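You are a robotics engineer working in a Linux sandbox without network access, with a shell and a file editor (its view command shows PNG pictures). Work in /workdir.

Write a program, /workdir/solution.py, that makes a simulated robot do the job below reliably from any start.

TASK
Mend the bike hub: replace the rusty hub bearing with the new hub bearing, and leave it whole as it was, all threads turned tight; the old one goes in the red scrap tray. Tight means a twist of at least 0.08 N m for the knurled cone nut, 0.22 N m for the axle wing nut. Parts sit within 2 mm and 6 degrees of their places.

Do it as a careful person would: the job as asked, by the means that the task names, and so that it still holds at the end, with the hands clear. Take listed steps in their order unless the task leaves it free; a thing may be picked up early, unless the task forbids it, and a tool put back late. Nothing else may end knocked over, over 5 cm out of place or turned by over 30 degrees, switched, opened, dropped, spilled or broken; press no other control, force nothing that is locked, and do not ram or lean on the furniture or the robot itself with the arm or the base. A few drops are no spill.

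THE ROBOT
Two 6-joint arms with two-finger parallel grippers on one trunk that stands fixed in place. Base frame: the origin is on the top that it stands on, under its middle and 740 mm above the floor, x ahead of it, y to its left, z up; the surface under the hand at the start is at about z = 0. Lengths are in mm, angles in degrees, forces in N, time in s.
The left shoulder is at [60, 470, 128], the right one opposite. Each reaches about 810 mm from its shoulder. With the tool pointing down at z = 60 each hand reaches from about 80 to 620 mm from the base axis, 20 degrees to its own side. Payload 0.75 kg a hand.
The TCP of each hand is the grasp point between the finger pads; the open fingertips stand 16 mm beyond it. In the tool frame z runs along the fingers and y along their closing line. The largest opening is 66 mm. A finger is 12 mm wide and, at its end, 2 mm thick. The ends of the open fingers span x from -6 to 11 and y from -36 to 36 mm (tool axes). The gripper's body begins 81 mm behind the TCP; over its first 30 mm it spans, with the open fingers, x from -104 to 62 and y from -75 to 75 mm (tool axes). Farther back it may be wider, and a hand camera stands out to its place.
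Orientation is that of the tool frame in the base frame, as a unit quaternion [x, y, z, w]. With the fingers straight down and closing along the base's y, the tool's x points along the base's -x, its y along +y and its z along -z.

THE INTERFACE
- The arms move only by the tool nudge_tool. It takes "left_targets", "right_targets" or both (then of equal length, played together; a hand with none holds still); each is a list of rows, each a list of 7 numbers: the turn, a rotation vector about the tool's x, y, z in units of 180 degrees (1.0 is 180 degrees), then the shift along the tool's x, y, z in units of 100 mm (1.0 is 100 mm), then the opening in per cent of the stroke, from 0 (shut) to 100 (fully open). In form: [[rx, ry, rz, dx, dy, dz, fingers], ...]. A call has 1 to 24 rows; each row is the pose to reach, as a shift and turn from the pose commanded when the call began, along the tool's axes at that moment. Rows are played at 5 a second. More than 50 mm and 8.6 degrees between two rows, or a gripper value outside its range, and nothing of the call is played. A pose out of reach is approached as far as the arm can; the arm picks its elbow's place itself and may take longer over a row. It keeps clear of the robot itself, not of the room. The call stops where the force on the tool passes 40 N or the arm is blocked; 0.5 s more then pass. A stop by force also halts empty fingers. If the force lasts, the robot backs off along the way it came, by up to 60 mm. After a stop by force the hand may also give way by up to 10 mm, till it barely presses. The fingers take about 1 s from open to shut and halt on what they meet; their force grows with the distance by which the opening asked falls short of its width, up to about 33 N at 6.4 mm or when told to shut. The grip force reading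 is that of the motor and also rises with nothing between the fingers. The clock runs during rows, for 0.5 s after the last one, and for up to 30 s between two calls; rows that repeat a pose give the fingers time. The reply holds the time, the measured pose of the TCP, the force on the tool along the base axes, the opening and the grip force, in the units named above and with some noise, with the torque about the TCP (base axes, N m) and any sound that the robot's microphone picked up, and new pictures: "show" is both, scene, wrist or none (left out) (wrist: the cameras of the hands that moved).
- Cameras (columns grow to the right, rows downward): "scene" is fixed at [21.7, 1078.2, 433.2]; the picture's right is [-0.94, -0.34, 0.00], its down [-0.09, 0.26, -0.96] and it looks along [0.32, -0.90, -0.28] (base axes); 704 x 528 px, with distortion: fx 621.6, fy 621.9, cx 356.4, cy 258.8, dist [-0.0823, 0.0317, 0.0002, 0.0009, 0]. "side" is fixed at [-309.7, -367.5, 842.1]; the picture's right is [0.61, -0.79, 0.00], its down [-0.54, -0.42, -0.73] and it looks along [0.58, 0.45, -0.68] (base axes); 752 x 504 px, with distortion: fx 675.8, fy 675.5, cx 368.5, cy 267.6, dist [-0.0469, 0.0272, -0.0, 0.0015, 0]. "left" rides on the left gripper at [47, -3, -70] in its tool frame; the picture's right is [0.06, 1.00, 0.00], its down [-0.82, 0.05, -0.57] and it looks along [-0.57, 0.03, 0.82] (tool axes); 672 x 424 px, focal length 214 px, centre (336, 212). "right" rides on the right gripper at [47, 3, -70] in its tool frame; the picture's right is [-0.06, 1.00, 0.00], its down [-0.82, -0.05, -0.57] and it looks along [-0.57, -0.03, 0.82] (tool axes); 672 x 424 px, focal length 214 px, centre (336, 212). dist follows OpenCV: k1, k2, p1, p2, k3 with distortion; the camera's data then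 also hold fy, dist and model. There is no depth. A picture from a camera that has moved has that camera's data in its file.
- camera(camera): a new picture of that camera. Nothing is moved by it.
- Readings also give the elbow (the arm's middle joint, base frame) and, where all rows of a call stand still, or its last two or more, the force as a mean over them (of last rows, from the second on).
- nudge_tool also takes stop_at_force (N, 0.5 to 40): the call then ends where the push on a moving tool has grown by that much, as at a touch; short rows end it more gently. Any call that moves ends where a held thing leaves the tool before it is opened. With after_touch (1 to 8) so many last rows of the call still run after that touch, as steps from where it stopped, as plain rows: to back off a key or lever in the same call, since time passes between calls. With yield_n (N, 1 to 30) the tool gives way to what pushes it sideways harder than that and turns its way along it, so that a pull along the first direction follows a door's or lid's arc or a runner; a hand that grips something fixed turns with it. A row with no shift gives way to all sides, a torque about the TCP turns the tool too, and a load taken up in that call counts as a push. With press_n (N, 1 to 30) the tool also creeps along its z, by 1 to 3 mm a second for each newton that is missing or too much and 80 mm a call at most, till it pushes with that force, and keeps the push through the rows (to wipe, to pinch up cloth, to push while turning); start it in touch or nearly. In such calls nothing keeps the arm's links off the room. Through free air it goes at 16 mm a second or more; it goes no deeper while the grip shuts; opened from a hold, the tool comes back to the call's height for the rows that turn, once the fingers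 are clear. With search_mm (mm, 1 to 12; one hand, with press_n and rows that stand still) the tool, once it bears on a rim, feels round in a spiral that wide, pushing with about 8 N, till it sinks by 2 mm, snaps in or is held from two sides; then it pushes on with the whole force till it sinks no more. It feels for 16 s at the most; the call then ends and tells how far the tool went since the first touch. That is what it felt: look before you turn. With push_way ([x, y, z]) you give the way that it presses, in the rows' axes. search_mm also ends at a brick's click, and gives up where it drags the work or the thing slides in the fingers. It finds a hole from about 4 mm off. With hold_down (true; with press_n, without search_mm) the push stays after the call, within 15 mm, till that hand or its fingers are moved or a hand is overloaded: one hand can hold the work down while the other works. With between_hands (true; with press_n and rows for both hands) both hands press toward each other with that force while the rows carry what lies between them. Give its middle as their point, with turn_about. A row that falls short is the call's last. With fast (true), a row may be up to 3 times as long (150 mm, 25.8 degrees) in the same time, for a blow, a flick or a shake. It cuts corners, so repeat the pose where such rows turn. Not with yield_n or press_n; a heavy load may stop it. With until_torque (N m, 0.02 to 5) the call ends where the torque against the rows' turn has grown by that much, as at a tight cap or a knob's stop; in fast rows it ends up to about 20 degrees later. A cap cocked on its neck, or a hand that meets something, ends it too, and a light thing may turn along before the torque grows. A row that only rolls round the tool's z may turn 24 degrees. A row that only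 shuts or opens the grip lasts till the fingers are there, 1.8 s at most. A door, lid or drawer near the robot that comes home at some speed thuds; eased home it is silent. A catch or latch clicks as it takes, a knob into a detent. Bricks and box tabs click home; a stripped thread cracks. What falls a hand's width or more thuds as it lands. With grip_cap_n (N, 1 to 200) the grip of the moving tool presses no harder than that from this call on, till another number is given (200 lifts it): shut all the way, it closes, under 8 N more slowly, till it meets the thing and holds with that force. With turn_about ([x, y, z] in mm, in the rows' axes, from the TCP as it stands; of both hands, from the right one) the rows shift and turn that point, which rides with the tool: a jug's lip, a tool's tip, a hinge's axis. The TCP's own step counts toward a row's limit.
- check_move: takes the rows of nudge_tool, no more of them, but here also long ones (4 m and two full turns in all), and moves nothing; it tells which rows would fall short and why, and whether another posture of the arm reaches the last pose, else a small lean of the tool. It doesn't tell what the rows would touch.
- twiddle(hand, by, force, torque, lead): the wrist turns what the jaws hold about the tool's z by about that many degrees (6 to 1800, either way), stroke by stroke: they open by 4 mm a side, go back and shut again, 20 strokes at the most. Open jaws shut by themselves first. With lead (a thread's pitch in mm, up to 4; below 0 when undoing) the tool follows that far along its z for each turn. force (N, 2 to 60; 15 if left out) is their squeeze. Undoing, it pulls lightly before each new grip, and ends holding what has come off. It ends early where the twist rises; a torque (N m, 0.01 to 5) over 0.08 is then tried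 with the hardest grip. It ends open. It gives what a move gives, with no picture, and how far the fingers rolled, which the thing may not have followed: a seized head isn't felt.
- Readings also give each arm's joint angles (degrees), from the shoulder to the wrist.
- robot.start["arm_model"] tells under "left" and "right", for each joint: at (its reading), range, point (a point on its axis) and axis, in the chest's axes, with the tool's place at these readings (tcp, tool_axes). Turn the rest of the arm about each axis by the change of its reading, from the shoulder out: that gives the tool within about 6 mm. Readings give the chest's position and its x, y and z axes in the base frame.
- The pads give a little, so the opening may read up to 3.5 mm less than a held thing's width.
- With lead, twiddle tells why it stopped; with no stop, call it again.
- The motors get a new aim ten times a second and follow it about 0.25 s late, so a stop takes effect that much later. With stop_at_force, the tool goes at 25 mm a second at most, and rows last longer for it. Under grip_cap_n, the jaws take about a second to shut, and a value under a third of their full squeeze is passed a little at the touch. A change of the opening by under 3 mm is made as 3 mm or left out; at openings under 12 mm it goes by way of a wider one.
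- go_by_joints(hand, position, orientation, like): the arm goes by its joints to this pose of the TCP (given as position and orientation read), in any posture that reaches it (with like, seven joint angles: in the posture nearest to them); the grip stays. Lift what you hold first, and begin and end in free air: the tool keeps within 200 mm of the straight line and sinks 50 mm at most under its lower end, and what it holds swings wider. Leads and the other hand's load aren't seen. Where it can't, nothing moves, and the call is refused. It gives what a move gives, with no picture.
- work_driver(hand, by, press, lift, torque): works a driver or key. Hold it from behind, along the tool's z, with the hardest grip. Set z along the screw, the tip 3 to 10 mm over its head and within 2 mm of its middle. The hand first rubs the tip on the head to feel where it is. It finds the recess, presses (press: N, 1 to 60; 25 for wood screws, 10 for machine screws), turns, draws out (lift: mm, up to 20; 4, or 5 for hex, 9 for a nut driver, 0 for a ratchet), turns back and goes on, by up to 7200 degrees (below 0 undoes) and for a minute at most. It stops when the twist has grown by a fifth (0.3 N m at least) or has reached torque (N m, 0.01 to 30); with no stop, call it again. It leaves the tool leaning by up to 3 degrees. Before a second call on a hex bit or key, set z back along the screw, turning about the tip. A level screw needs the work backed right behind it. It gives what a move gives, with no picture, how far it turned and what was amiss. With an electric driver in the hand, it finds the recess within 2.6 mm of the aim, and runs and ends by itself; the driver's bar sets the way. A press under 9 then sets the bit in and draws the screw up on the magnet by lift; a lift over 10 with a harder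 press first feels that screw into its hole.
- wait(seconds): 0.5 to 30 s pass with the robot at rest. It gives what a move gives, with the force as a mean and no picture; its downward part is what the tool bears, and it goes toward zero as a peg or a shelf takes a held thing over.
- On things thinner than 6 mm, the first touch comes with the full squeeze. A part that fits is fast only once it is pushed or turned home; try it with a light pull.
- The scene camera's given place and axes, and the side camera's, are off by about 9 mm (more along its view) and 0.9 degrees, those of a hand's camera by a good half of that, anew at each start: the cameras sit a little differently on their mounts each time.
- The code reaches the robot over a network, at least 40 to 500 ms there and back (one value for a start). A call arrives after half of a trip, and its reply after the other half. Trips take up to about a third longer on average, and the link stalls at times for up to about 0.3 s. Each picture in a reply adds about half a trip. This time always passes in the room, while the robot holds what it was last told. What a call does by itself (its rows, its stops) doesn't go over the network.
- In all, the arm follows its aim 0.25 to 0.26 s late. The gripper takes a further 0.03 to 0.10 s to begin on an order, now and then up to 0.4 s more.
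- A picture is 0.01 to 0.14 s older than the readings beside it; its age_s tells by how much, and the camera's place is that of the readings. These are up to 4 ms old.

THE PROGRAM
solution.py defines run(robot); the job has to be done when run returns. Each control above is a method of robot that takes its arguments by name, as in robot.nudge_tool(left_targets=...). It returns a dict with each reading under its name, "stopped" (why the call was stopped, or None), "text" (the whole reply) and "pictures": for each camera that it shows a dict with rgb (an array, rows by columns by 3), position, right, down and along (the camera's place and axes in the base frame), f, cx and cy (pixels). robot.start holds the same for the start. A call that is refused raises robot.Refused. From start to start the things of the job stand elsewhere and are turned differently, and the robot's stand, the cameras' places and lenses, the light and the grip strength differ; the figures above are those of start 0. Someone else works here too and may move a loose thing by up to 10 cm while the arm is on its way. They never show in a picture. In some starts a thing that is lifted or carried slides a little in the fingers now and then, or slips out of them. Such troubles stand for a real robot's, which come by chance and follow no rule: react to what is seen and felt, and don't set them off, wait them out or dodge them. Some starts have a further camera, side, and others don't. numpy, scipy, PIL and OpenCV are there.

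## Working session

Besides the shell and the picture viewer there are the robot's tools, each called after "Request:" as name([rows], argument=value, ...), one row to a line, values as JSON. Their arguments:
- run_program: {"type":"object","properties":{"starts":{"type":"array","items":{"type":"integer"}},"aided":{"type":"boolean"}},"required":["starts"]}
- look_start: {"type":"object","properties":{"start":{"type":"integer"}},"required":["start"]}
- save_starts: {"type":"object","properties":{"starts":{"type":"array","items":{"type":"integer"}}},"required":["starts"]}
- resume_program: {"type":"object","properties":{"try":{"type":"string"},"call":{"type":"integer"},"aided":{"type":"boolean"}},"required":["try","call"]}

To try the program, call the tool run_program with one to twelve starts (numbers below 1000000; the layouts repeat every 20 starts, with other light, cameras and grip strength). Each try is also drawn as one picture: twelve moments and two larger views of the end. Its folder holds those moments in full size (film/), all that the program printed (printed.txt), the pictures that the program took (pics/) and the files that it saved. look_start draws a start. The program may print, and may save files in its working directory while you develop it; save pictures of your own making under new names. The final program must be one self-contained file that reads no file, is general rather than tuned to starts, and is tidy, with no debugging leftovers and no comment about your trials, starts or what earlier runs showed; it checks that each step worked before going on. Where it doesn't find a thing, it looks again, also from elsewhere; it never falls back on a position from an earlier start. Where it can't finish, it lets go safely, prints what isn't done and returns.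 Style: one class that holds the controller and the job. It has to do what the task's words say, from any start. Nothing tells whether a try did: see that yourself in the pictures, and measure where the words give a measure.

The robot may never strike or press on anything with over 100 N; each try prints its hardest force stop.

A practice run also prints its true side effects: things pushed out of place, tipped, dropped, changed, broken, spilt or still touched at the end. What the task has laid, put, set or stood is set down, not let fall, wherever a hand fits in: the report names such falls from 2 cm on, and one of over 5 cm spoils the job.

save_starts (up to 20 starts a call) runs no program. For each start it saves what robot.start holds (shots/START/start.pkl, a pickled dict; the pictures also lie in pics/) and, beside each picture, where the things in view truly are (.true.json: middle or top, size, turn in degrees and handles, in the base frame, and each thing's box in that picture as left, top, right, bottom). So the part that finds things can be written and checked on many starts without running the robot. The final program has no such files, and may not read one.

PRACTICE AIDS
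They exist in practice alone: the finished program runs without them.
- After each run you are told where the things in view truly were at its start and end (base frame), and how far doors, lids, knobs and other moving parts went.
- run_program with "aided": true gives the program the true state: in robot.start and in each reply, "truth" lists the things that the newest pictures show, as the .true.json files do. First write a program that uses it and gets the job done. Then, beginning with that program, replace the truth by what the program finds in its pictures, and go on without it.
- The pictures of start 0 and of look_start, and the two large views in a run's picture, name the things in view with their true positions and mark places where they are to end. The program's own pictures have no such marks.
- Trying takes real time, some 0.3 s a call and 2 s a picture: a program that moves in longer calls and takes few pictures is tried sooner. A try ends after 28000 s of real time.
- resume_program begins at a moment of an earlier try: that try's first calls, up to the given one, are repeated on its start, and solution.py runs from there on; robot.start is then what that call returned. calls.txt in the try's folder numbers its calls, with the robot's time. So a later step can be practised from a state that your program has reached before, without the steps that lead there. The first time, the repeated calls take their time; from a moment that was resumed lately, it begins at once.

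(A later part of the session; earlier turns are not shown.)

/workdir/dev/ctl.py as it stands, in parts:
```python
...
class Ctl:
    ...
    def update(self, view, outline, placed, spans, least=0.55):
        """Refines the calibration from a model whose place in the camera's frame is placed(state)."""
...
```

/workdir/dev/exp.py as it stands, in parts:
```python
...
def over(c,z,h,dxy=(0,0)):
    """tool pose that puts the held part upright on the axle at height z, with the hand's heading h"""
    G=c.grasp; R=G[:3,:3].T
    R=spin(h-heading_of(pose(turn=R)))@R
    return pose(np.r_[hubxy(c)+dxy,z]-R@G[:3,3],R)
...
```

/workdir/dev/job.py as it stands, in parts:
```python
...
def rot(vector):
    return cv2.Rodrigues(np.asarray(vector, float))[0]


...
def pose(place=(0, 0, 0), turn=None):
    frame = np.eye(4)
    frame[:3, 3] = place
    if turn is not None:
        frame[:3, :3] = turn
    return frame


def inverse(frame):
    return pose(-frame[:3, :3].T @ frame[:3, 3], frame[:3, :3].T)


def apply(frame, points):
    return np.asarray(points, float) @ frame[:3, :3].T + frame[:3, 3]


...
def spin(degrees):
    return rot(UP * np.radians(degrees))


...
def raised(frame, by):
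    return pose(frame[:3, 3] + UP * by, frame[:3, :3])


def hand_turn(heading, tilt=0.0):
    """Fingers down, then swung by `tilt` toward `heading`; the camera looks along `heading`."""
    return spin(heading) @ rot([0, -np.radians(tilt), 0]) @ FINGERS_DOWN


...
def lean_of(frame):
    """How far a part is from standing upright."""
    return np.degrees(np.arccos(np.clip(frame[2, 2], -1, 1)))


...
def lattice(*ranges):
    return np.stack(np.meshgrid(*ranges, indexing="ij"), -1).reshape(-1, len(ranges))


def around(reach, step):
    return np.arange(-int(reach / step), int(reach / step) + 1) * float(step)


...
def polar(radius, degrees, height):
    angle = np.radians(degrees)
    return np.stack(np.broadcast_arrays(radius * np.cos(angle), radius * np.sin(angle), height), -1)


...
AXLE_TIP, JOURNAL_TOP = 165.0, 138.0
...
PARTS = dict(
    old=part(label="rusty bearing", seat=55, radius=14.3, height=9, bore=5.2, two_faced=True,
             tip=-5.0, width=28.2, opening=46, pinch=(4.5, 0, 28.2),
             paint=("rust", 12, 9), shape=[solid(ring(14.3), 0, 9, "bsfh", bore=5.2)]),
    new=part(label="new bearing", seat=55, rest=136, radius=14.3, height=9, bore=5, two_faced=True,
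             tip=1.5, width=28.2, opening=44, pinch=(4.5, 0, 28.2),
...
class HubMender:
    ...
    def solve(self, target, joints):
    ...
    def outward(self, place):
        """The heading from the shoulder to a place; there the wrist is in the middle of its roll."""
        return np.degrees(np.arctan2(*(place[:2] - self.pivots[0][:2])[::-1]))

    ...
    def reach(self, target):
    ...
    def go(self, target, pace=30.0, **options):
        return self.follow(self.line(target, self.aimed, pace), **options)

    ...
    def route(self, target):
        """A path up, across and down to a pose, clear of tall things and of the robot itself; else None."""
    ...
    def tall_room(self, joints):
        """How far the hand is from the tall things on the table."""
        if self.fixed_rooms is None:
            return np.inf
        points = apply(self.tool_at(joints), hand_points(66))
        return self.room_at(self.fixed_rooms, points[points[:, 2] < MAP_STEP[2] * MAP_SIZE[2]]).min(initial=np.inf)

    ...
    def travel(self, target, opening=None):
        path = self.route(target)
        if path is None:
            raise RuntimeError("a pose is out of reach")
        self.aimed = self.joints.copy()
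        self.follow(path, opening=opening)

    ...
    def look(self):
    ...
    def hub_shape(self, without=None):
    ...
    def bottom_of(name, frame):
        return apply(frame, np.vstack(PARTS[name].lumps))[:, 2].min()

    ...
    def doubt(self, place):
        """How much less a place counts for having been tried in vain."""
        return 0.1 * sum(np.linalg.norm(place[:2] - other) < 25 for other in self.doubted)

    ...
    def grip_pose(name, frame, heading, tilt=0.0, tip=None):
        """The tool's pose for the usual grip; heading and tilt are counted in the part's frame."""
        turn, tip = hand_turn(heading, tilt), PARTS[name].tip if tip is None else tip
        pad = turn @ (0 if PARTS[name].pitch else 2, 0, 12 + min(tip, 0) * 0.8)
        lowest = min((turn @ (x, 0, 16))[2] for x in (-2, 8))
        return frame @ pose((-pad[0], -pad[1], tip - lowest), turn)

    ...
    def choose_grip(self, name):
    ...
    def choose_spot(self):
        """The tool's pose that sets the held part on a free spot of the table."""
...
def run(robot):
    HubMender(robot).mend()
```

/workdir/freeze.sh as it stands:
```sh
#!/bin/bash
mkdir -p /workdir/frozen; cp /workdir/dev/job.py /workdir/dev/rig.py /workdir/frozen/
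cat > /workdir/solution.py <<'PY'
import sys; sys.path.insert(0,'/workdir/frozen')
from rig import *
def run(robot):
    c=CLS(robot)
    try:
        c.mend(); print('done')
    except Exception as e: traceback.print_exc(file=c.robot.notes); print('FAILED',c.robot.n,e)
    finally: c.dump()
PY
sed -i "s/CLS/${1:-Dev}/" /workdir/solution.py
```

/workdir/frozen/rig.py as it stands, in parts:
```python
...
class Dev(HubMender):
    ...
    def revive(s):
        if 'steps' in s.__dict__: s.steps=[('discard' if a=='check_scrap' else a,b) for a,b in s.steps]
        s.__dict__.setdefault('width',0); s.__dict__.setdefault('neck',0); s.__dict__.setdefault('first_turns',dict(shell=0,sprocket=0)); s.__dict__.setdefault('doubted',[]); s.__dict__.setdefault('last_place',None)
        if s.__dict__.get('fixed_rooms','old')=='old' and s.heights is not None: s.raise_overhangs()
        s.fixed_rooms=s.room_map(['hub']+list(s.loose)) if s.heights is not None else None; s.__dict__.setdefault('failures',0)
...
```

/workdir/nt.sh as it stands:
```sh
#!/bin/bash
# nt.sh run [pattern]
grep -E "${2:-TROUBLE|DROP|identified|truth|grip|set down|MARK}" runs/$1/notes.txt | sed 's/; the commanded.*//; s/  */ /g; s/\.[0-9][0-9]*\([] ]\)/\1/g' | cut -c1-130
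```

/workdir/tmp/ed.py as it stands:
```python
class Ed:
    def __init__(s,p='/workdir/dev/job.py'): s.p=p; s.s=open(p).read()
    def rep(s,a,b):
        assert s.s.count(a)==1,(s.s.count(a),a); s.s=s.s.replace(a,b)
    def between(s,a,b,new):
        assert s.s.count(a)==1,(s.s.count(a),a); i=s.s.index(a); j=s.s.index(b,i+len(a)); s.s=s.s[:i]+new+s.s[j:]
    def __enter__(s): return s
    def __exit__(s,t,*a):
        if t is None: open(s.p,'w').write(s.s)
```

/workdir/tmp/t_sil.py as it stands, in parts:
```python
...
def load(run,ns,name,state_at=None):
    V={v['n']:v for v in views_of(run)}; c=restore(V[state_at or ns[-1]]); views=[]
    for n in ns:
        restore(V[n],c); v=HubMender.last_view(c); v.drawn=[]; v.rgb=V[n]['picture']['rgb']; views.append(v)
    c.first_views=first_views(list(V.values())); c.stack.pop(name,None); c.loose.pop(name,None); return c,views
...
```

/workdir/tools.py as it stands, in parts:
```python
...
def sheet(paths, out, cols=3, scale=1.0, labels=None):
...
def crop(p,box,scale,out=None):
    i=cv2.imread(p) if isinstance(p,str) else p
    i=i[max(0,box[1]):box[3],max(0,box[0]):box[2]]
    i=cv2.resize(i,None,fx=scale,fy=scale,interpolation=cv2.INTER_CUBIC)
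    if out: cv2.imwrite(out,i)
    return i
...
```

```bash
cat /tmp/bash_jobs.1000/d2dc9cb9b400/stdout | cut -c1-170
```

```text
153
153
050205 859 sprocket 2 3 | r0 p0.30 o0.08 s0.60 [-28, 103, 6] l0 | r0 p0.57 o0.09 s0.63 [-28, 103, 6] l0 | ([-30, 104, 6], '0')
047205 161 wing 2 3 | r-1 p0.00 o0.27 s0.40 [489, 259, 7] l120 | r-1 p0.00 o0.28 s0.38 [443, 258, 9] l0 | ([446, 250, 10], '0')
047205 181 wing 2 2 | r1 p0.28 o0.30 s-0.25 [0, -87, 8] l98 | r1 p0.24 o0.32 s-0.24 [0, -86, 10] l180 | ([445, 250, 10], '0')
047205 188 wing 3 2 | r0 p0.30 o0.28 s0.45 [472, 257, 10] l0 | r0 p0.32 o0.24 s0.41 [442, 259, 9] l0 | ([445, 250, 10], '0')
047205 200 wing 2 1 | r-1 p0.00 o0.40 s0.42 [477, 262, 8] l98 | r-1 p0.00 o0.40 s0.42 [442, 259, 9] l0 | ([445, 250, 10], '0')
047205 212 wing 2 1 | r0 p0.56 o0.11 s0.57 [443, 259, 9] l0 | r0 p0.50 o0.11 s0.49 [442, 259, 9] l0 | ([445, 250, 10], '0')
047205 607 shell 2 3 | r0 p0.53 o0.03 s0.63 [441, 305, 35] l0 | r0 p0.59 o0.00 s0.52 [441, 305, 35] l0 | ([442, 296, 36], '0')
047205 837 sprocket 3 3 | r-1 p0.00 o0.58 s0.22 [411, 362, 12] l164 | r-1 p0.00 o0.58 s0.08 [447, 411, 21] l135 | ([51, 176, 37], '0')
047205 1003 sprocket 0 3 | r2 p0.28 o0.59 s0.26 [401, 357, 24] l36 | r-1 p0.00 o0.59 s0.05 [446, 375, 24] l36 | ([51, 176, 37], '0')
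047205 1073 sprocket 0 12 | r-1 p0.00 o0.38 s0.09 [521, 354, 6] l180 | r-1 p0.00 o0.38 s0.04 [512, 348, 32] l90 | ([51, 176, 37], '0')
047213 468 old 3 1 | r0 p0.47 o-0.16 s0.58 [264, -35, 8] l0 | r0 p0.58 o-0.12 s0.71 [264, -35, 8] l0 | ([257, -34, 9], '0')
047213 654 shell 0 12 | r0 p0.19 o0.16 s0.28 [-47, 444, 28] l90 | r-1 p0.00 o-0.00 s0.05 [-36, 448, 36] l180 | ([701, 695, -712], '90')
047213 658 shell 1 12 | r2 p0.15 o0.19 s0.20 [37, 397, 36] l0 | r-1 p0.00 o-0.00 s0.10 [38, 395, 36] l0 | ([701, 695, -712], '90')
047213 776 shell 1 1 | r1 p0.25 o0.27 s0.20 [-122, 75, 36] l180 | r-1 p0.00 o0.28 s0.19 [-133, 58, 28] l90 | ([701, 695, -712], '90')
047213 810 shell 0 10 | r0 p0.16 o0.04 s0.20 [-107, 386, 28] l90 | r0 p0.07 o0.02 s0.11 [-139, 385, 36] l0 | ([701, 695, -712], '90')
047213 817 shell 0 11 | r-1 p0.00 o0.14 s0.10 [-59, 434, 36] l180 | r-1 p0.00 o0.02 s0.00 [-58, 432, 36] l0 | ([701, 695, -712], '90')
047213 817 shell 0 11 | r-1 p0.00 o0.14 s0.11 [-43, 487, 28] l90 | r-1 p0.00 o0.02 s0.01 [-61, 488, 28] l90 | ([701, 695, -712], '90')
047213 823 shell 0 12 | r0 p0.17 o0.04 s0.20 [-111, 389, 28] l90 | r0 p0.12 o0.02 s0.14 [-151, 409, 36] l180 | ([701, 695, -712], '90')
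047213 893 shell 0 12 | r0 p0.14 o0.03 s0.19 [-113, 391, 28] l90 | r-1 p0.00 o0.11 s0.07 [-125, 391, 32] l105 | ([701, 695, -712], '90')
053142 250 sprocket 3 3 | r1 p0.15 o0.45 s0.25 [113, -155, 25] l38 | r1 p0.14 o0.45 s0.19 [113, -149, 27] l46 | None
053142 255 sprocket 3 3 | r2 p0.12 o0.45 s0.15 [-78, 402, 20] l136 | r-1 p0.00 o0.45 s0.01 [-90, 405, 21] l134 | None
053142 647 shell 1 4 | r-1 p0.00 o0.30 s0.17 [-53, 452, 36] l180 | r-1 p0.00 o0.24 s0.09 [-50, 458, 36] l180 | None
053142 722 shell 0 1 | r0 p0.34 o0.25 s0.33 [-113, -62, 36] l0 | r0 p0.33 o0.25 s0.34 [-108, -60, 28] l90 | None
053142 834 shell 3 8 | r1 p0.21 o0.28 s0.22 [-50, 460, 36] l180 | r-1 p0.00 o0.28 s0.11 [-108, 474, 28] l90 | None
055319 272 shell 2 3 | r0 p0.32 o-0.04 s0.24 [353, 360, 39] l162 | r0 p0.27 o0.11 s0.20 [335, 357, 28] l90 | None
055319 355 shell 2 12 | r0 p0.27 o-0.04 s0.24 [348, 356, 36] l180 | r0 p0.20 o-0.00 s0.18 [335, 358, 28] l90 | None
055319 375 shell 2 2 | r0 p0.32 o0.23 s0.21 [342, 357, 36] l180 | r1 p0.23 o0.29 s0.16 [331, 353, 28] l90 | None
055319 375 shell 2 2 | r1 p0.23 o0.32 s0.00 [524, 91, 36] l0 | r2 p0.23 o0.29 s0.00 [541, 73, 36] l0 | None
055319 384 shell 3 2 | r3 p0.07 o0.32 s0.27 [7, 25, 28] l90 | r-1 p0.00 o0.29 s0.04 [20, 14, 36] l0 | None
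055319 428 shell 2 11 | r0 p0.18 o0.00 s0.23 [353, 361, 39] l159 | r0 p0.17 o0.08 s0.20 [336, 357, 28] l90 | None
055319 438 shell 1 1 | r0 p0.33 o0.15 s0.22 [-3, -43, 36] l0 | r2 p0.30 o0.37 s0.07 [-8, -78, 36] l180 | None
055319 442 shell 2 1 | r0 p0.33 o0.15 s0.20 [-20, -34, 36] l180 | r2 p0.30 o0.37 s-0.15 [4, -70, 28] l90 | None
055319 442 shell 2 1 | r2 p0.15 o0.33 s-0.03 [-49, -176, 28] l90 | r3 p0.22 o0.37 s-0.07 [-41, -219, 36] l72 | None
055319 495 shell 2 11 | r0 p0.32 o-0.03 s0.23 [347, 357, 36] l180 | r0 p0.24 o0.04 s0.19 [336, 357, 28] l90 | None
055319 509 shell 0 2 | r1 p0.15 o0.31 s0.23 [589, 27, 36] l0 | r3 p0.15 o0.29 s0.24 [601, 11, 36] l0 | None
055319 513 shell 2 2 | r0 p0.31 o0.15 s0.25 [355, 367, 36] l180 | r0 p0.29 o0.19 s0.18 [334, 357, 28] l90 | None
055319 556 shell 2 11 | r0 p0.19 o0.00 s0.22 [340, 357, 36] l180 | r0 p0.17 o0.08 s0.19 [335, 357, 28] l90 | None
055312 407 wing 3 3 | r1 p0.14 o0.59 s0.22 [22, -34, 10] l180 | r-1 p0.00 o0.59 s-0.02 [15, -36, 10] l0 | None
051123 380 shell 1 3 | r0 p0.16 o0.06 s0.36 [105, 403, 28] l90 | r-1 p0.00 o0.20 s0.21 [120, 429, 28] l90 | None
051123 416 shell 1 10 | r-1 p0.00 o0.17 s0.12 [-113, 461, 28] l90 | r-1 p0.00 o-0.08 s0.12 [-114, 454, 36] l180 | None
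051123 428 shell 1 1 | r0 p0.21 o0.21 s0.08 [141, 580, 28] l90 | r0 p0.21 o0.04 s0.02 [155, 582, 36] l180 | None
051123 428 shell 1 1 | r1 p0.21 o0.21 s0.35 [230, 469, 28] l90 | r-1 p0.00 o0.21 s0.05 [229, 469, 28] l90 | None
051123 461 shell 0 8 | r-1 p0.00 o0.02 s0.30 [339, 279, 28] l90 | r-1 p0.00 o0.04 s-0.00 [365, 273, 28] l90 | None
051123 514 shell 2 9 | r-1 p0.00 o-0.03 s-0.11 [-102, 15, 36] l180 | r-1 p0.00 o0.10 s-0.19 [-109, 15, 36] l180 | None
same 109 of 153 mean best other 0.122 0.116
```

```bash
cd /workdir; grep -n "def find_part" -A26 dev/job.py | sed -n 8,26p; cat > tmp/e30.py <<'EOF'
import sys; sys.path.insert(0,'tmp')
from ed import Ed
with Ed() as e:
    e.rep('''        """A view of a place on the table, from as nearly above it as the arm reaches; else None."""
        heading = self.outward(place) + side
        poses = [pose(polar(-back, heading, height) + [*place, 0], hand_turn(heading, tilt))
                 for tilt, back in ((0, 0), (15, 85), (25, 150), (35, 220))]
        for above in sorted(poses, key=self.stretch):
            joints = self.reach(above)
            if joints is not None and self.tall_room(joints) > 10 and self.route(above):
                self.travel(above, None if self.held else 66)
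                return self.look()
        return None
''','''        """A view of a place on the table, as nearly from above it and from this side as the arm reaches; else None."""
        for heading in self.outward(place) + side * np.array([1, 0.55, 0.25]):
            poses = [pose(polar(-back, heading, height) + [*place, 0], hand_turn(heading, tilt))
                     for tilt, back in ((0, 0), (15, 85), (25, 150), (35, 220))]
            for above in sorted(poses, key=self.stretch):
                joints = self.reach(above)
                if joints is not None and self.tall_room(joints) > 10 and self.route(above):
                    self.travel(above, None if self.held else 66)
                    return self.look()
        return None
''')
    e.rep('''            choices = lattice(around(45, 15), (0, 15, 30), (50, 80, 120))
''','''            choices = lattice(around(90, 15), (0, 15, 30, 45), (50, 80, 120))
''')
    e.rep('''            costs = np.abs(choices - (0, 15, 0)) @ (0.05, 0.3, 0.2) + 40 * screened
''','''            costs = np.abs(choices - (0, 15, 0)) @ (0.05, 0.3, 0.2) + 40 * screened
            costs += np.maximum(np.abs(choices[:, 0]) - 45, 0)
''')
    e.rep('''                score = min(score, promise + 0.3) + 0.1 * (frame[2, 3] > 100)
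''','''                strayed = np.linalg.norm(apply(frame, PARTS[name].middle) - place) > 30 + PARTS[name].radius
                score = min(score, promise + 0.3) + 0.1 * (frame[2, 3] > 100) - strayed
''')
    e.rep('''if score > 0.2 and score - self.doubt(place) > merit:''','''if score > 0.14 and score - self.doubt(place) > merit:''')
    e.rep('''                floor = min(bottom, AXLE_TIP)
''','''                floor = min(bottom, self.ledge_at(middle, this.radius / 2))
''')
    e.rep('''    def over_tray(self, place, margin=0.0):''','''    def ledge_at(self, place, reach):
        """The height of the highest piece of the hub within a reach of a place."""
        out = np.linalg.norm(place[:2] - self.axle) - reach
        return max([body["high"] for body in self.hub_shape() if "reach" in body and body["reach"].max() > out])

    def over_tray(self, place, margin=0.0):''')
    e.rep('''        if slant > 50:
            self.go(self.tool @ pose((0, 0, -45)), 6, free=False)
''','''        behind = self.tool @ pose((0, 0, -45))
        if slant > 50 and self.solve(behind, self.joints) is not None:
            self.go(behind, 6, free=False)
''')
    e.rep('''        score = (np.minimum(room, 50) - 0.2 * np.maximum(np.linalg.norm(spots[:, :2] - self.axle, axis=1), 150)
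                 - 0.2 * np.maximum(out, 460) + 0.5 * np.minimum(out, 290))
''','''        ample, thrift = (100, 0.5) if self.failures else (50, 0.2)
        score = (np.minimum(room, ample) - 0.2 * np.maximum(np.linalg.norm(spots[:, :2] - self.axle, axis=1), 150)
                 - thrift * np.maximum(out, 460) + 0.5 * np.minimum(out, 290))
''')
    e.rep('''        """The tool's pose that sets the held part on a free spot of the table."""''','''        """The tool's pose that sets the held part on a free spot; after a failure, with room to turn it over."""''')
    e.rep("for self.failures in range(8):","for self.failures in range(TRIES):")
    e.rep("if self.failures == 7:","if self.failures == TRIES - 1:")
    e.rep("CRUISE_HEIGHT = 197.0\n","CRUISE_HEIGHT = 197.0\nTRIES = 12\n")
EOF
python3 tmp/e30.py
cat > tmp/t_spot.py <<'EOF'
import sys,glob; sys.path.insert(0,'/workdir/dev')
from rig import *
from multiprocessing import Pool; cv2.setNumThreads(1)
def one(run):
    n=[l for l in open(f'runs/{run}/notes.txt') if 'MARK remove wing' in l][0].split()[4]
    d=pickle.load(open(f'runs/{run}/mark_{n}.pkl','rb')); c=Dev.__new__(Dev); c.__dict__.update(d); c.views=[]; c.robot=SimpleNamespace(n=0,check_move=lambda **k:{'text':''}); c.quiet=True; c.revive()
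    name='wing'; this=PARTS[name]; del c.stack[name]; out=[]
    for fail in (0,1):
        c.failures=fail; c.held=name; c.loose.pop(name,None); c.grasp=inverse(c.grip_pose(name,np.eye(4),0)); c.reply['left_finger_gap']=15
        p=(c.choose_spot()@c.grasp)[:2,3]; c.held=None; res=[]; c.failures=1
        for h in range(0,360,30):
            turn=spin(h)@rot([np.radians(98),0,0]); f=pose(np.r_[p,0]-turn@this.middle,turn); c.loose[name]=raised(f,-c.bottom_of(name,f))
            g=c.choose_grip(name); res.append('%3d'%(180-lean_of(g.tool)) if g.kind!='rough' else '  R')
        out.append(f'{run[9:]} {p.round().astype(int)} out {np.linalg.norm(p-c.pivots[0][:2]):.0f} '+' '.join(res))
    return out
if __name__=='__main__':
    for o in Pool(2).map(one,['055_start312','055_start319','055_start316','053_start129','053_start134','053_start143','051_start127','051_start120']): print('\n'.join(o))
EOF
export OMP_NUM_THREADS=1 OPENBLAS_NUM_THREADS=1; time python3 tmp/t_spot.py
```

```text
1267-            for promise, place in spots[:3]:
1268-                if promise < max(0.1, merit - 0.15) or (best is not None and np.linalg.norm(place - middle) < 15):
1269-                    continue
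1270-                close = self.look_closely(name, place)
1271-                score, frame = self.identify(close + views * (len(close) < 2), name, place)
1272-                self.note("identified", name, apply(frame, PARTS[name].middle), lean_of(frame), promise, score)
1273-                score = min(score, promise + 0.3) + 0.1 * (frame[2, 3] > 100)
1274-                if score > 0.2 and score - self.doubt(place) > merit:
1275-                    merit, best, middle = score - self.doubt(place), frame, apply(frame, PARTS[name].middle)
1276-            if merit > 0.32:
1277-                break
1278-        if best is None:
1279-            raise RuntimeError(f"the {PARTS[name].label} was not found")
1280-        self.loose[name] = best
1281-
1282-    def spot_tray(self, views):
1283-        """Finds the tray as the red oblong of the right size."""
1284-        points = np.dstack([MAP_CELLS, np.full(MAP_SIZE[:2], TRAY.rim - 3)])
1285-        seen = [(view, apply(self.in_camera(view), points)) for view in views]
312 [145  70] out 409  85 110  95  95  95  95 110  85  85  95  89  85
312 [ 97 134] out 338  85  85  89  89  85  85  89  85  85  85  89  89
319 [259 246] out 300  89  85  85  89  89  85  85  85  85  85  85  85
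319 [ 99 150] out 323  85  85  89  89  85  85  89  85  85  85  85  89
316 [206  71] out 425  85  85  85  85  85  85  89  89  85  85  85  85
316 [270  71] out 451  85  85  85  85  85  85  85  89  89  85  85  85
129 [173 -19] out 502  85  85  85  85  89  89  89  89  89  85  85  85
129 [173 285] out 217  89  85  89  89  85  85  85  89  85  85  85  85
134 [149  52] out 428  85  85  95  89  95  85  99  85  85  85  85  85
134 [ 85 164] out 307  85  85  89  85  85  85  89  85  85  85  85  89
143 [281  98] out 433  85  85  85  85  85  85  85  95  89  89  89  95
143 [297  66] out 468  85  85  85  85  85  85  85  89  89  89  89  85
127 [ 94 165] out 307   R  99  95  99  89 110   R  85  85  85  85  85
127 [366 197] out 410  85  85  85  85  85  89  89  89  85  89  89  85
120 [284 244] out 318  89  85  85  89  85  85  85  85  85  85  85  89
120 [300 276] out 309  89  85  95  89  85  85  85  85  85  85  85  89
real	0m47.257s
user	1m24.605s
sys	0m4.146s
```

```bash
cd /workdir; sed -n 99,140p dev/rig.py; ./freeze.sh Dropper
```

```text
        return Dev.travel(s,target,opening)
KEY={'old':'rusty','new':'new hub'}
class Collector(Dropper):
    """practice only: drops each part and records views of where it lands"""
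    def true_of(s,name): return [t for t in s.truth if KEY.get(name,name) in t['name']]
    def travel(s,*a,**k): return Dev.travel(s,*a,**k)
    def mend(s):
        s.steps=[]; s.attempt(s.survey,None); off=np.r_[s.axle-s.true_of('sprocket')[0]['centre'][:2],0]; R=[]
        rng=np.random.default_rng([int(abs(s.axle[0])*1000)])
        for name in OVER_BEARING[::-1]+['old','new']:
            s.attempt(lambda n: s.held or (s.take_off(n) if n in s.stack else s.pick_up(n)),name); s.failures=0
            if name!='new' and rng.random()<(0.15 if name in('wing','spacer') else 0.5):
                s.go(pose(polar(rng.uniform(1.5,9),rng.uniform(0,360),-rng.uniform(0,15)))@s.tool)
            else:
                path=s.route(raised(s.choose_spot(),40)); k=int(rng.uniform(0.1,0.6)*len(path))+1; s.aimed=s.joints.copy(); s.follow(path[:k])
                s.go(s.tool@nudge([0,0,0,*rng.uniform(-8,8,2),0]))
            s.truth=[t for t in s.truth if t not in s.true_of(name)]
            near=s.tool[:2,3]; s.fingers(min(s.gap+9,66)); s.held=None; s.rise(30); far=[]
            for place,side in [(near,a) for a in (-110,0,110)]+[(p,0) for p in SURVEY_PLACES]:
                if len(far)>=3 and s.true_of(name): break
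                if s.look_down_on(place,side): far.append(s.robot.n)
            if not s.true_of(name): s.note('LOST',name); continue
            t=s.true_of(name)[0]; place=np.array(t['centre'])+off; k=len(s.views)
            s.look_closely(name,place+rng.normal(0,2,3)); close=[v['n'] for v in s.views[k:]]
            R.append(dict(name=name,far=far,close=close,truth=t,place=place)); pickle.dump(R,open('drops.pkl','wb')); s.note('DROP',name,t['centre'],t.get('tilt'),far,close)
            d=np.linalg.norm(place[:2]-s.axle)
            if d<3 and t.get('tilt',0)<5 or (place[2]>70 and d<60): break
            s.loose[name]=s.identify([s._v[n] for n in close],name,place)[1] if close else upright(*place[:2])
    def last_view(s):
        v=Dropper.last_view(s); s.__dict__.setdefault('_v',{})[getattr(s.robot,'n',0)]=v
        for n in sorted(s._v)[:-6]: del s._v[n]
        return v
    def snapshot(s):
        v=s.__dict__.pop('_v',{}); out=Dev.snapshot(s); s._v=v; return out
```

Request:
run_program(starts=[419,412,416,404,415,410], aided=true)

```text
start 419: the program ran to its end; ended at 6446 s after 3034 calls; force stops 3, the hardest at 77 N; side effects: bh rusty was dropped, not set down; bh sprocket was dropped, not set down; bh cone was dropped, not set down; bh shell was dropped, not set down; picture: runs/056_start419/film.png
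truly, at the start (base frame, mm): new hub bearing middle [335.0, 86.0, 5.0], turned 15.0 degrees; flanged hub shell middle [260.0, 100.0, 93.0], turned -90.0 degrees; three-lug sprocket middle [260.0, 100.0, 123.0], turned -90.0 degrees; axle spacer middle [260.0, 100.0, 150.0], turned -90.0 degrees; knurled cone nut middle [260.0, 100.0, 137.0], turned -90.0 degrees; axle wing nut middle [260.0, 100.0, 166.0], turned -90.0 degrees; scrap top [277.0, -106.0, 4.0], turned -4.0 degrees; bike hub leaflet middle [471.0, 358.0, 133.0], turned -81.0 degrees; red scrap tray middle [277.0, -106.0, 13.0], turned -4.0 degrees
truly, at the end (base frame, mm): new hub bearing middle [260.0, 100.0, 60.0], turned 45.0 degrees; flanged hub shell middle [260.0, 100.0, 93.0], turned 30.0 degrees; three-lug sprocket middle [259.0, 101.0, 123.0], turned -88.0 degrees; axle spacer middle [260.0, 100.0, 150.0], turned -29.0 degrees; knurled cone nut middle [260.0, 100.0, 137.0], turned 155.0 degrees; axle wing nut middle [172.0, 124.0, 19.0], turned -161.0 degrees; rusty hub bearing middle [165.0, 115.0, 5.0], turned -61.0 degrees; scrap top [277.0, -106.0, 4.0], turned -4.0 degrees; bike hub leaflet middle [490.0, 391.0, 133.0], turned -68.0 degrees; red scrap tray middle [277.0, -106.0, 13.0], turned -4.0 degrees
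Gave up, as the fingers missed the wing nut. Not done: install the wing nut, discard the rusty bearing.
done

start 412: the program ran to its end; ended at 3237 s after 1625 calls; force stops 0; side effects: bh sprocket was dropped, not set down; bh shell was dropped, not set down; bh cone was dropped, not set down; picture: runs/056_start412/film.png
truly, at the start (base frame, mm): new hub bearing middle [214.0, 185.0, 5.0], turned -45.0 degrees; flanged hub shell middle [260.0, 100.0, 93.0], turned -90.0 degrees; three-lug sprocket middle [260.0, 100.0, 123.0], turned -90.0 degrees; axle spacer middle [260.0, 100.0, 150.0], turned -90.0 degrees; knurled cone nut middle [260.0, 100.0, 137.0], turned -90.0 degrees; axle wing nut middle [260.0, 100.0, 166.0], turned -90.0 degrees; scrap top [255.0, -190.0, 4.0], turned -90.0 degrees; bike hub leaflet middle [508.0, 402.0, 133.0], turned -94.0 degrees; red scrap tray middle [255.0, -190.0, 13.0], turned -90.0 degrees
truly, at the end (base frame, mm): new hub bearing middle [260.0, 100.0, 60.0], turned -17.0 degrees; flanged hub shell middle [261.0, 100.0, 93.0], turned 150.0 degrees; three-lug sprocket middle [261.0, 100.0, 123.0], turned -90.0 degrees; axle spacer middle [260.0, 100.0, 150.0], turned -162.0 degrees; knurled cone nut middle [260.0, 100.0, 137.0], turned -21.0 degrees; axle wing nut middle [260.0, 100.0, 166.0], turned 55.0 degrees; rusty hub bearing middle [258.0, -185.0, 9.0], turned 120.0 degrees; scrap top [257.0, -190.0, 4.0], turned -90.0 degrees; red scrap tray middle [257.0, -190.0, 13.0], turned -90.0 degrees
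The hub is mended, both nuts are tight and the rusty bearing is in the tray.
done

start 416: the program did not end by itself; ended at 1533 s after 665 calls; force stops 1, the hardest at 48 N; side effects: none; picture: runs/056_start416/film.png
truly, at the start (base frame, mm): new hub bearing middle [306.0, 201.0, 5.0], turned 14.0 degrees; flanged hub shell middle [160.0, 200.0, 93.0], turned -90.0 degrees; three-lug sprocket middle [160.0, 200.0, 123.0], turned -90.0 degrees; axle spacer middle [160.0, 200.0, 150.0], turned -90.0 degrees; knurled cone nut middle [160.0, 200.0, 137.0], turned -90.0 degrees; axle wing nut middle [160.0, 200.0, 166.0], turned -90.0 degrees; scrap top [155.0, -90.0, 4.0], turned -90.0 degrees; bike hub leaflet middle [461.0, 470.0, 133.0], turned -110.0 degrees; chain oil bottle middle [580.0, -340.0, 80.0], turned -106.0 degrees
truly, at the end (base frame, mm):

start 404: the program ran to its end; ended at 3368 s after 1810 calls; force stops 0; side effects: none; picture: runs/056_start404/film.png
truly, at the start (base frame, mm): new hub bearing middle [256.0, 60.0, 5.0], turned -172.0 degrees; flanged hub shell middle [210.0, 150.0, 93.0], turned -90.0 degrees; three-lug sprocket middle [210.0, 150.0, 123.0], turned -90.0 degrees; axle spacer middle [210.0, 150.0, 150.0], turned -90.0 degrees; knurled cone nut middle [210.0, 150.0, 137.0], turned -90.0 degrees; axle wing nut middle [210.0, 150.0, 166.0], turned -90.0 degrees; scrap top [205.0, -140.0, 4.0], turned -90.0 degrees; bike hub leaflet middle [453.0, 358.0, 133.0], turned -88.0 degrees; chain oil bottle middle [630.0, -390.0, 80.0], turned -106.0 degrees
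truly, at the end (base frame, mm): new hub bearing middle [256.0, 60.0, 5.0], turned -172.0 degrees; flanged hub shell middle [210.0, 150.0, 93.0], turned -90.0 degrees; three-lug sprocket middle [176.0, 67.0, 11.0], turned -71.0 degrees; axle spacer middle [77.0, 183.0, 6.0], turned -110.0 degrees; knurled cone nut middle [115.0, 118.0, 8.0], turned 89.0 degrees; axle wing nut middle [238.0, 324.0, 10.0], turned -61.0 degrees; scrap top [205.0, -140.0, 4.0], turned -90.0 degrees; bike hub leaflet middle [453.0, 358.0, 133.0], turned -88.0 degrees; red scrap tray middle [205.0, -140.0, 13.0], turned -90.0 degrees; chain oil bottle middle [630.0, -390.0, 80.0], turned -106.0 degrees
Gave up, as the sprocket was not found. Not done: remove the sprocket, remove the hub shell, remove the rusty bearing, install the new bearing, install the hub shell, install the sprocket, install the cone nut, install the spacer, install the wing nut, discard the rusty bearing.
done

start 415: the program ran to its end; ended at 2010 s after 1028 calls; force stops 0; side effects: none; picture: runs/056_start415/film.png
truly, at the start (base frame, mm): new hub bearing middle [140.0, 144.0, 5.0], turned 88.0 degrees; flanged hub shell middle [210.0, 50.0, 93.0], turned -90.0 degrees; three-lug sprocket middle [210.0, 50.0, 123.0], turned -90.0 degrees; axle spacer middle [210.0, 50.0, 150.0], turned -90.0 degrees; knurled cone nut middle [210.0, 50.0, 137.0], turned -90.0 degrees; axle wing nut middle [210.0, 50.0, 166.0], turned -90.0 degrees; scrap top [156.0, -177.0, 4.0], turned -72.0 degrees; bike hub leaflet middle [483.0, 245.0, 133.0], turned -86.0 degrees; red scrap tray middle [156.0, -177.0, 13.0], turned -72.0 degrees
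truly, at the end (base frame, mm): 
Gave up, as the hub shell was not found. Not done: remove the hub shell, remove the rusty bearing, install the new bearing, install the hub shell, install the sprocket, install the cone nut, install the spacer, install the wing nut, discard the rusty bearing.
done

start 410: the program ran to its end; ended at 2626 s after 1383 calls; force stops 1, the hardest at 44 N; side effects: bh cone was dropped, not set down; bh shell was dropped, not set down; bh sprocket was dropped, not set down; picture: runs/056_start410/film.png
truly, at the start (base frame, mm): new hub bearing middle [368.0, 67.0, 5.0], turned 130.0 degrees; flanged hub shell middle [260.0, 150.0, 93.0], turned -90.0 degrees; three-lug sprocket middle [260.0, 150.0, 123.0], turned -90.0 degrees; axle spacer middle [260.0, 150.0, 150.0], turned -90.0 degrees; knurled cone nut middle [260.0, 150.0, 137.0], turned -90.0 degrees; axle wing nut middle [260.0, 150.0, 166.0], turned -90.0 degrees; scrap top [255.0, -140.0, 4.0], turned -90.0 degrees; bike hub leaflet middle [449.0, 519.0, 133.0], turned -89.0 degrees
truly, at the end (base frame, mm): new hub bearing middle [260.0, 150.0, 60.0], turned 120.0 degrees; flanged hub shell middle [260.0, 149.0, 93.0], turned -91.0 degrees; three-lug sprocket middle [260.0, 150.0, 123.0], turned -91.0 degrees; axle spacer middle [260.0, 150.0, 150.0], turned -95.0 degrees; knurled cone nut middle [260.0, 150.0, 137.0], turned 11.0 degrees; axle wing nut middle [260.0, 150.0, 166.0], turned 59.0 degrees; rusty hub bearing middle [257.0, -137.0, 9.0], turned 179.0 degrees; scrap top [255.0, -140.0, 4.0], turned -90.0 degrees; red scrap tray middle [255.0, -140.0, 13.0], turned -90.0 degrees
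The hub is mended, both nuts are tight and the rusty bearing is in the tray.
done
```

```bash
cd /workdir; cp tmp/solution_055.py solution.py; for r in 416 415 404; do echo "== $r"; ./nt.sh 056_start$r 'TROUBLE|DROP|identified|truth|Traceback|Error' | tail -22; done; tail -3 runs/056_start416/trace.txt | cut -c1-250; tail -3 runs/056_start416/notes.txt | cut -c1-200; cat runs/056_start416/printed.txt | tail -5
```

```text
== 416
[463] identified spacer [162 211 117 ] 90 0 0.15
[463] truth [159.0, 203.0, 201] tilt 0 yaw -90.00
[478] identified spacer [140 112 6] 0 0 0.68
[478] truth [159.0, 203.0, 201] tilt 0 yaw -90.00
[479] truth [159.0, 203.0, 201] tilt 0 yaw -90.00
[484] TROUBLE spacer stopped in row 4 (left hand): the force on the tool passed its limit at 48 N (the readings are from after the
[484] truth [159.0, 203.0, 201] tilt 0 yaw -90.00
[504] identified spacer [159 219 121] 90 0 0.17
[504] truth [159.0, 203.0, 201] tilt 0 yaw -90.00
[519] identified spacer [139 112. 6] 0 0 0.69
[519] truth [159.0, 203.0, 201] tilt 0 yaw -90.00
[528] identified spacer [159 210 114] 90 0 0.20
[528] truth [159.0, 203.0, 201] tilt 0 yaw -90.00
[567] truth [159.0, 203.0, 201] tilt 0 yaw -90.00
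[572] TROUBLE spacer the spacer is not where it was
[572] truth [159.0, 203.0, 201] tilt 0 yaw -90.00
[597] identified spacer [151 214 48] 57 0 0.17
[597] truth [159.0, 203.0, 201] tilt 0 yaw -90.00
[605] identified spacer [143 174 118] 90 0 0.19
[605] truth [159.0, 203.0, 201] tilt 0 yaw -90.00
[620] identified spacer [140 112 6] 0 0 0.68
[620] truth [159.0, 203.0, 201] tilt 0 yaw -90.00
== 415
[480] TROUBLE shell the hub shell was not found
[480] truth [210.0, 50.0, 93] tilt 0 yaw -90.00
[533] TROUBLE shell the hub shell was not found
[533] truth [210.0, 50.0, 93] tilt 0 yaw -90.00
[589] TROUBLE shell the hub shell was not found
[589] truth [210.0, 50.0, 93] tilt 0 yaw -90.00
[644] TROUBLE shell the hub shell was not found
[644] truth [210.0, 50.0, 93] tilt 0 yaw -90.00
[697] TROUBLE shell the hub shell was not found
[697] truth [210.0, 50.0, 93] tilt 0 yaw -90.00
[753] TROUBLE shell the hub shell was not found
[753] truth [210.0, 50.0, 93] tilt 0 yaw -90.00
[808] TROUBLE shell the hub shell was not found
[808] truth [210.0, 50.0, 93] tilt 0 yaw -90.00
[862] TROUBLE shell the hub shell was not found
[862] truth [210.0, 50.0, 93] tilt 0 yaw -90.00
[918] TROUBLE shell the hub shell was not found
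[918] truth [210.0, 50.0, 93] tilt 0 yaw -90.00
[973] TROUBLE shell the hub shell was not found
[973] truth [210.0, 50.0, 93] tilt 0 yaw -90.00
[1026] TROUBLE shell the hub shell was not found
[1026] truth [210.0, 50.0, 93] tilt 0 yaw -90.00
== 404
[1596] identified sprocket [205 167 14. ] 180 0 -0.12
[1596] truth [176.0, 67.0, 11] tilt 8 yaw -71.00
[1596] TROUBLE sprocket the sprocket was not found
[1596] truth [176.0, 67.0, 11] tilt 8 yaw -71.00
[1620] identified sprocket [-92 147 17] 146 0 0.08
[1620] truth [176.0, 67.0, 11] tilt 8 yaw -71.00
[1659] TROUBLE sprocket the sprocket was not found
[1659] truth [176.0, 67.0, 11] tilt 8 yaw -71.00
[1673] identified sprocket [432 195 28] 113 0 0.10
[1673] truth [176.0, 67.0, 11] tilt 8 yaw -71.00
[1684] identified sprocket [208 -65 29] 107 0 -0.07
[1684] truth [176.0, 67.0, 11] tilt 8 yaw -71.00
[1723] TROUBLE sprocket the sprocket was not found
[1723] truth [176.0, 67.0, 11] tilt 8 yaw -71.00
[1746] identified sprocket [187 156 93] 0 0 0.00
[1746] truth [176.0, 67.0, 11] tilt 8 yaw -71.00
[1760] identified sprocket [134 423 31] 64 0 0.13
[1760] truth [176.0, 67.0, 11] tilt 8 yaw -71.00
[1808] identified sprocket [214 179 32] 69 0 0.08
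[1808] truth [176.0, 67.0, 11] tilt 8 yaw -71.00
[1808] TROUBLE sprocket the sprocket was not found
[1808] truth [176.0, 67.0, 11] tilt 8 yaw -71.00
662 nudge_tool t=1526.8 w=1434 {'left_targets': 24} p=[191.4, 192.2, 195.1] F=[-0.1, -1.3, 4.7] M=[0.32, 0.01, -0.05] gap=65.5,0.1 q=[52.9, -8.5, 0.0, 108.0, 18.4, 83.8, -129.3] []
663 nudge_tool t=1527.8 w=1435 {'left_targets': 1, 'show': 'wrist'} p=[191.4, 192.3, 194.9] F=[0.2, -1.5, 5.3] M=[0.27, 0.02, -0.05] gap=65.5,0.1 q=[52.9, -8.5, 0.0, 108.0, 18.4, 83.8, -129.3] []
664 nudge_tool t=1531.4 w=1440 {'left_targets': 12} p=[180.7, 206.6, 197.7] F=[0.5, -1.1, 5.1] M=[0.25, 0.04, -0.09] gap=65.5,0.0 q=[53.2, -22.0, 0.0, 120.8, 19.1, 68.9, -65.5] []
[659] lay spacer [136.03 173.56 125.08] [0.07 0.13 0.12] 81.03 113.53
[659] lay spacer [165.99 193.9   18.41] [-0.02  0.08  0.12] 67.46 6.19
[659] lay spacer [289.4  201.8   -1.08] [-0.01 -0.06 -0.17] 37.76 -12.40
```

```bash
cd /workdir; dmesg 2>/dev/null | tail -3; ./nt.sh 056_start416 'TROUBLE|DROP|identified|grip|set down' | cut -c1-110 | sed -n 1,70p | awk '{printf "%s | ", $0} NR%2==0{print ""}'; ls runs/056_start416/*.pkl | tail -3 | xargs -n1 basename | tr '\n' ' '
```

```text
[108] DROP wing on the way [168 134 202 ] | [110] TROUBLE wing dropped for practice | 
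[128] identified wing [168 134 10] 0 0 0.40 | [128] grip wing rough -60 28 28 10.12 | 
[138] TROUBLE wing stopped in row 23 (left hand): the held thing left the tool | [156] identified wing [364 125 7] 98 0 0.38 | 
[156] grip wing turning 23 13 85 17.39 | [177] set down wing [282 74 6] 30 [-6.4, 15.3, 18] | 
[196] identified wing [281 79 10] 0 0 0.43 | [196] grip spacer -75 0 101.05 | 
[208] DROP spacer on the way [151 113 205] | [210] TROUBLE spacer dropped for practice | 
[239] identified spacer [139 112 6] 0 0 0.70 | [240] grip spacer usual 90 28 28 21.99 | 
[245] TROUBLE spacer the spacer is not where it was | [275] identified spacer [140 112 6] 0 0 0.70 | 
[276] grip spacer usual 90 28 28 22.19 | [281] TROUBLE spacer the spacer is not where it was | 
[312] identified spacer [141. 112 6] 0 0 0.69 | [313] grip spacer usual 90 28 28 22.42 | 
[318] TROUBLE spacer the spacer is not where it was | [343] identified spacer [150 177 114] 90 0 0.20 | 
[358] identified spacer [140 112. 6] 0 0 0.68 | [359] grip spacer usual 90 28 28 22.26 | 
[364] TROUBLE spacer the spacer is not where it was | [389] identified spacer [151 177 113] 90 0 0.21 | 
[404] identified spacer [140 112 6] 0 0 0.69 | [455] identified spacer [150 228 19] 76 0 0.13 | 
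[463] identified spacer [162 211 117 ] 90 0 0.15 | [478] identified spacer [140 112 6] 0 0 0.68 | 
[479] grip spacer usual -153 52 38 30.98 | [484] TROUBLE spacer stopped in row 4 (left hand): the force on the tool passed its limit at 48 N (the reading | 
[504] identified spacer [159 219 121] 90 0 0.17 | [519] identified spacer [139 112. 6] 0 0 0.69 | 
[528] identified spacer [159 210 114] 90 0 0.20 | [567] grip spacer usual 90 28 28 21.91 | 
[572] TROUBLE spacer the spacer is not where it was | [597] identified spacer [151 214 48] 57 0 0.17 | 
[605] identified spacer [143 174 118] 90 0 0.19 | [620] identified spacer [140 112 6] 0 0 0.68 | 
mark_358.pkl mark_478.pkl mark_566.pkl 
```

```bash
cd /workdir; awk -F'[][]' '$2>=239 && $2<=245' runs/056_start416/notes.txt | grep -v "lay " | cut -c1-140; awk '$1>=240 && $1<=245' runs/056_start416/trace.txt | sed 's/nudge_tool //; s/q=\[[^]]*\]//; s/left_targets/n/' | cut -c1-150; python3 - <<'EOF'
import sys,glob,json; sys.path.insert(0,'dev')
from tools import *
import os
fs=sorted(glob.glob('runs/056_start416/pics/*_left.png'),key=lambda f:int(os.path.basename(f).split('_')[0]))
out=[]
for f in fs:
    p=json.load(open(f[:-3]+'json'))['position']; n=int(os.path.basename(f).split('_')[0])
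    if 250<n<320 and p[2]<220: out.append((n,f,p))
print([(n,p) for n,f,p in out])
sheet([crop(f,(156,0,516,300),1) for n,f,p in out[:8]],'tmp/a.png',4,1.1,[n for n,f,p in out])
EOF
```

```text
[239] match spacer [139.53 112.23   0.51] 0.00 [ 0.7   0.25  0.51 -0.02  0.02 -0.  ] 1.00 1.00
[239] match spacer [140.61 111.19   0.31] -0.00 [-0.22  0.2   0.31  0.01  0.01 -0.  ] 0.96 1.00
[239] match spacer [140.86 112.17   0.52] -0.00 [ 0.03  0.19  0.52 -0.01 -0.   -0.  ] 0.98 1.00
[239] edges [1.   0.96 0.98] [0. 0. 0.] [ 0.    0.    0.    1.08 -1.04 -0.21  1.33 -0.06  0.01]
[239] identified spacer [139.53 112.23   6.51] 0.00 0.52 0.70
[239]    truth [159.0, 203.0, 201.0] tilt 0 yaw -90.00
[239] MARK remove spacer 239 t 542.70 wall 560 cpu 50
[240] grip spacer usual 90.00 28.00 28.00 21.99
[240]    truth [159.0, 203.0, 201.0] tilt 0 yaw -90.00
[243] match spacer [140.04 111.99   1.44] 0.00 [ 0.51 -1.04  0.92  0.    0.01 -0.  ] 1.00 0.67
[245] match spacer [140.32 111.73   2.23] 0.00 [ 0.28 -1.05  0.79  0.01  0.01 -0.  ] 0.98 0.29
[245] TROUBLE spacer the spacer is not where it was
[245]    truth [159.0, 203.0, 201.0] tilt 0 yaw -90.00
240 check_move {'stopped': None, 'text': 'every row is in reach', 'every row is in reach': '', 'truth': [], 'pictures': {}}
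241 check_move {'stopped': None, 'text': 'every row is in reach', 'every row is in reach': '', 'truth': [], 'pictures': {}}
242 t=549.2 w=565 {'n': 19} p=[143.7, 97.9, 50.1] F=[-0.1, -1.4, 3.9] M=[0.27, -0.01, -0.11] gap=37.7,0.1  []
243 t=550.3 w=566 {'n': 1, 'show': 'wrist'} p=[143.7, 98.0, 49.9] F=[0.0, -1.7, 4.2] M=[0.25, -0.04, -0.03] gap=37.7,0.0  []
244 t=552.1 w=568 {'n': 4} p=[144.9, 99.0, 21.1] F=[-0.3, -0.9, 4.2] M=[0.19, 0.21, 0.03] gap=37.7,0.1  []
245 t=553.2 w=569 {'n': 1, 'show': 'wrist'} p=[144.9, 99.2, 20.9] F=[-0.5, -2.6, 4.7] M=[0.23, 0.18, 0.08] gap=37.7,0.0  []
[(273, [203.6, 44.7, 132.8]), (278, [139.3, 150.9, 177.2]), (283, [100.4, 47.2, 135.1]), (287, [151.3, 26.3, 94.7]), (290, [153.0, 27.2, 65.2]), (311, [204.2, 45.6, 134.2]), (316, [138.4, 152.1, 178.6])]
```

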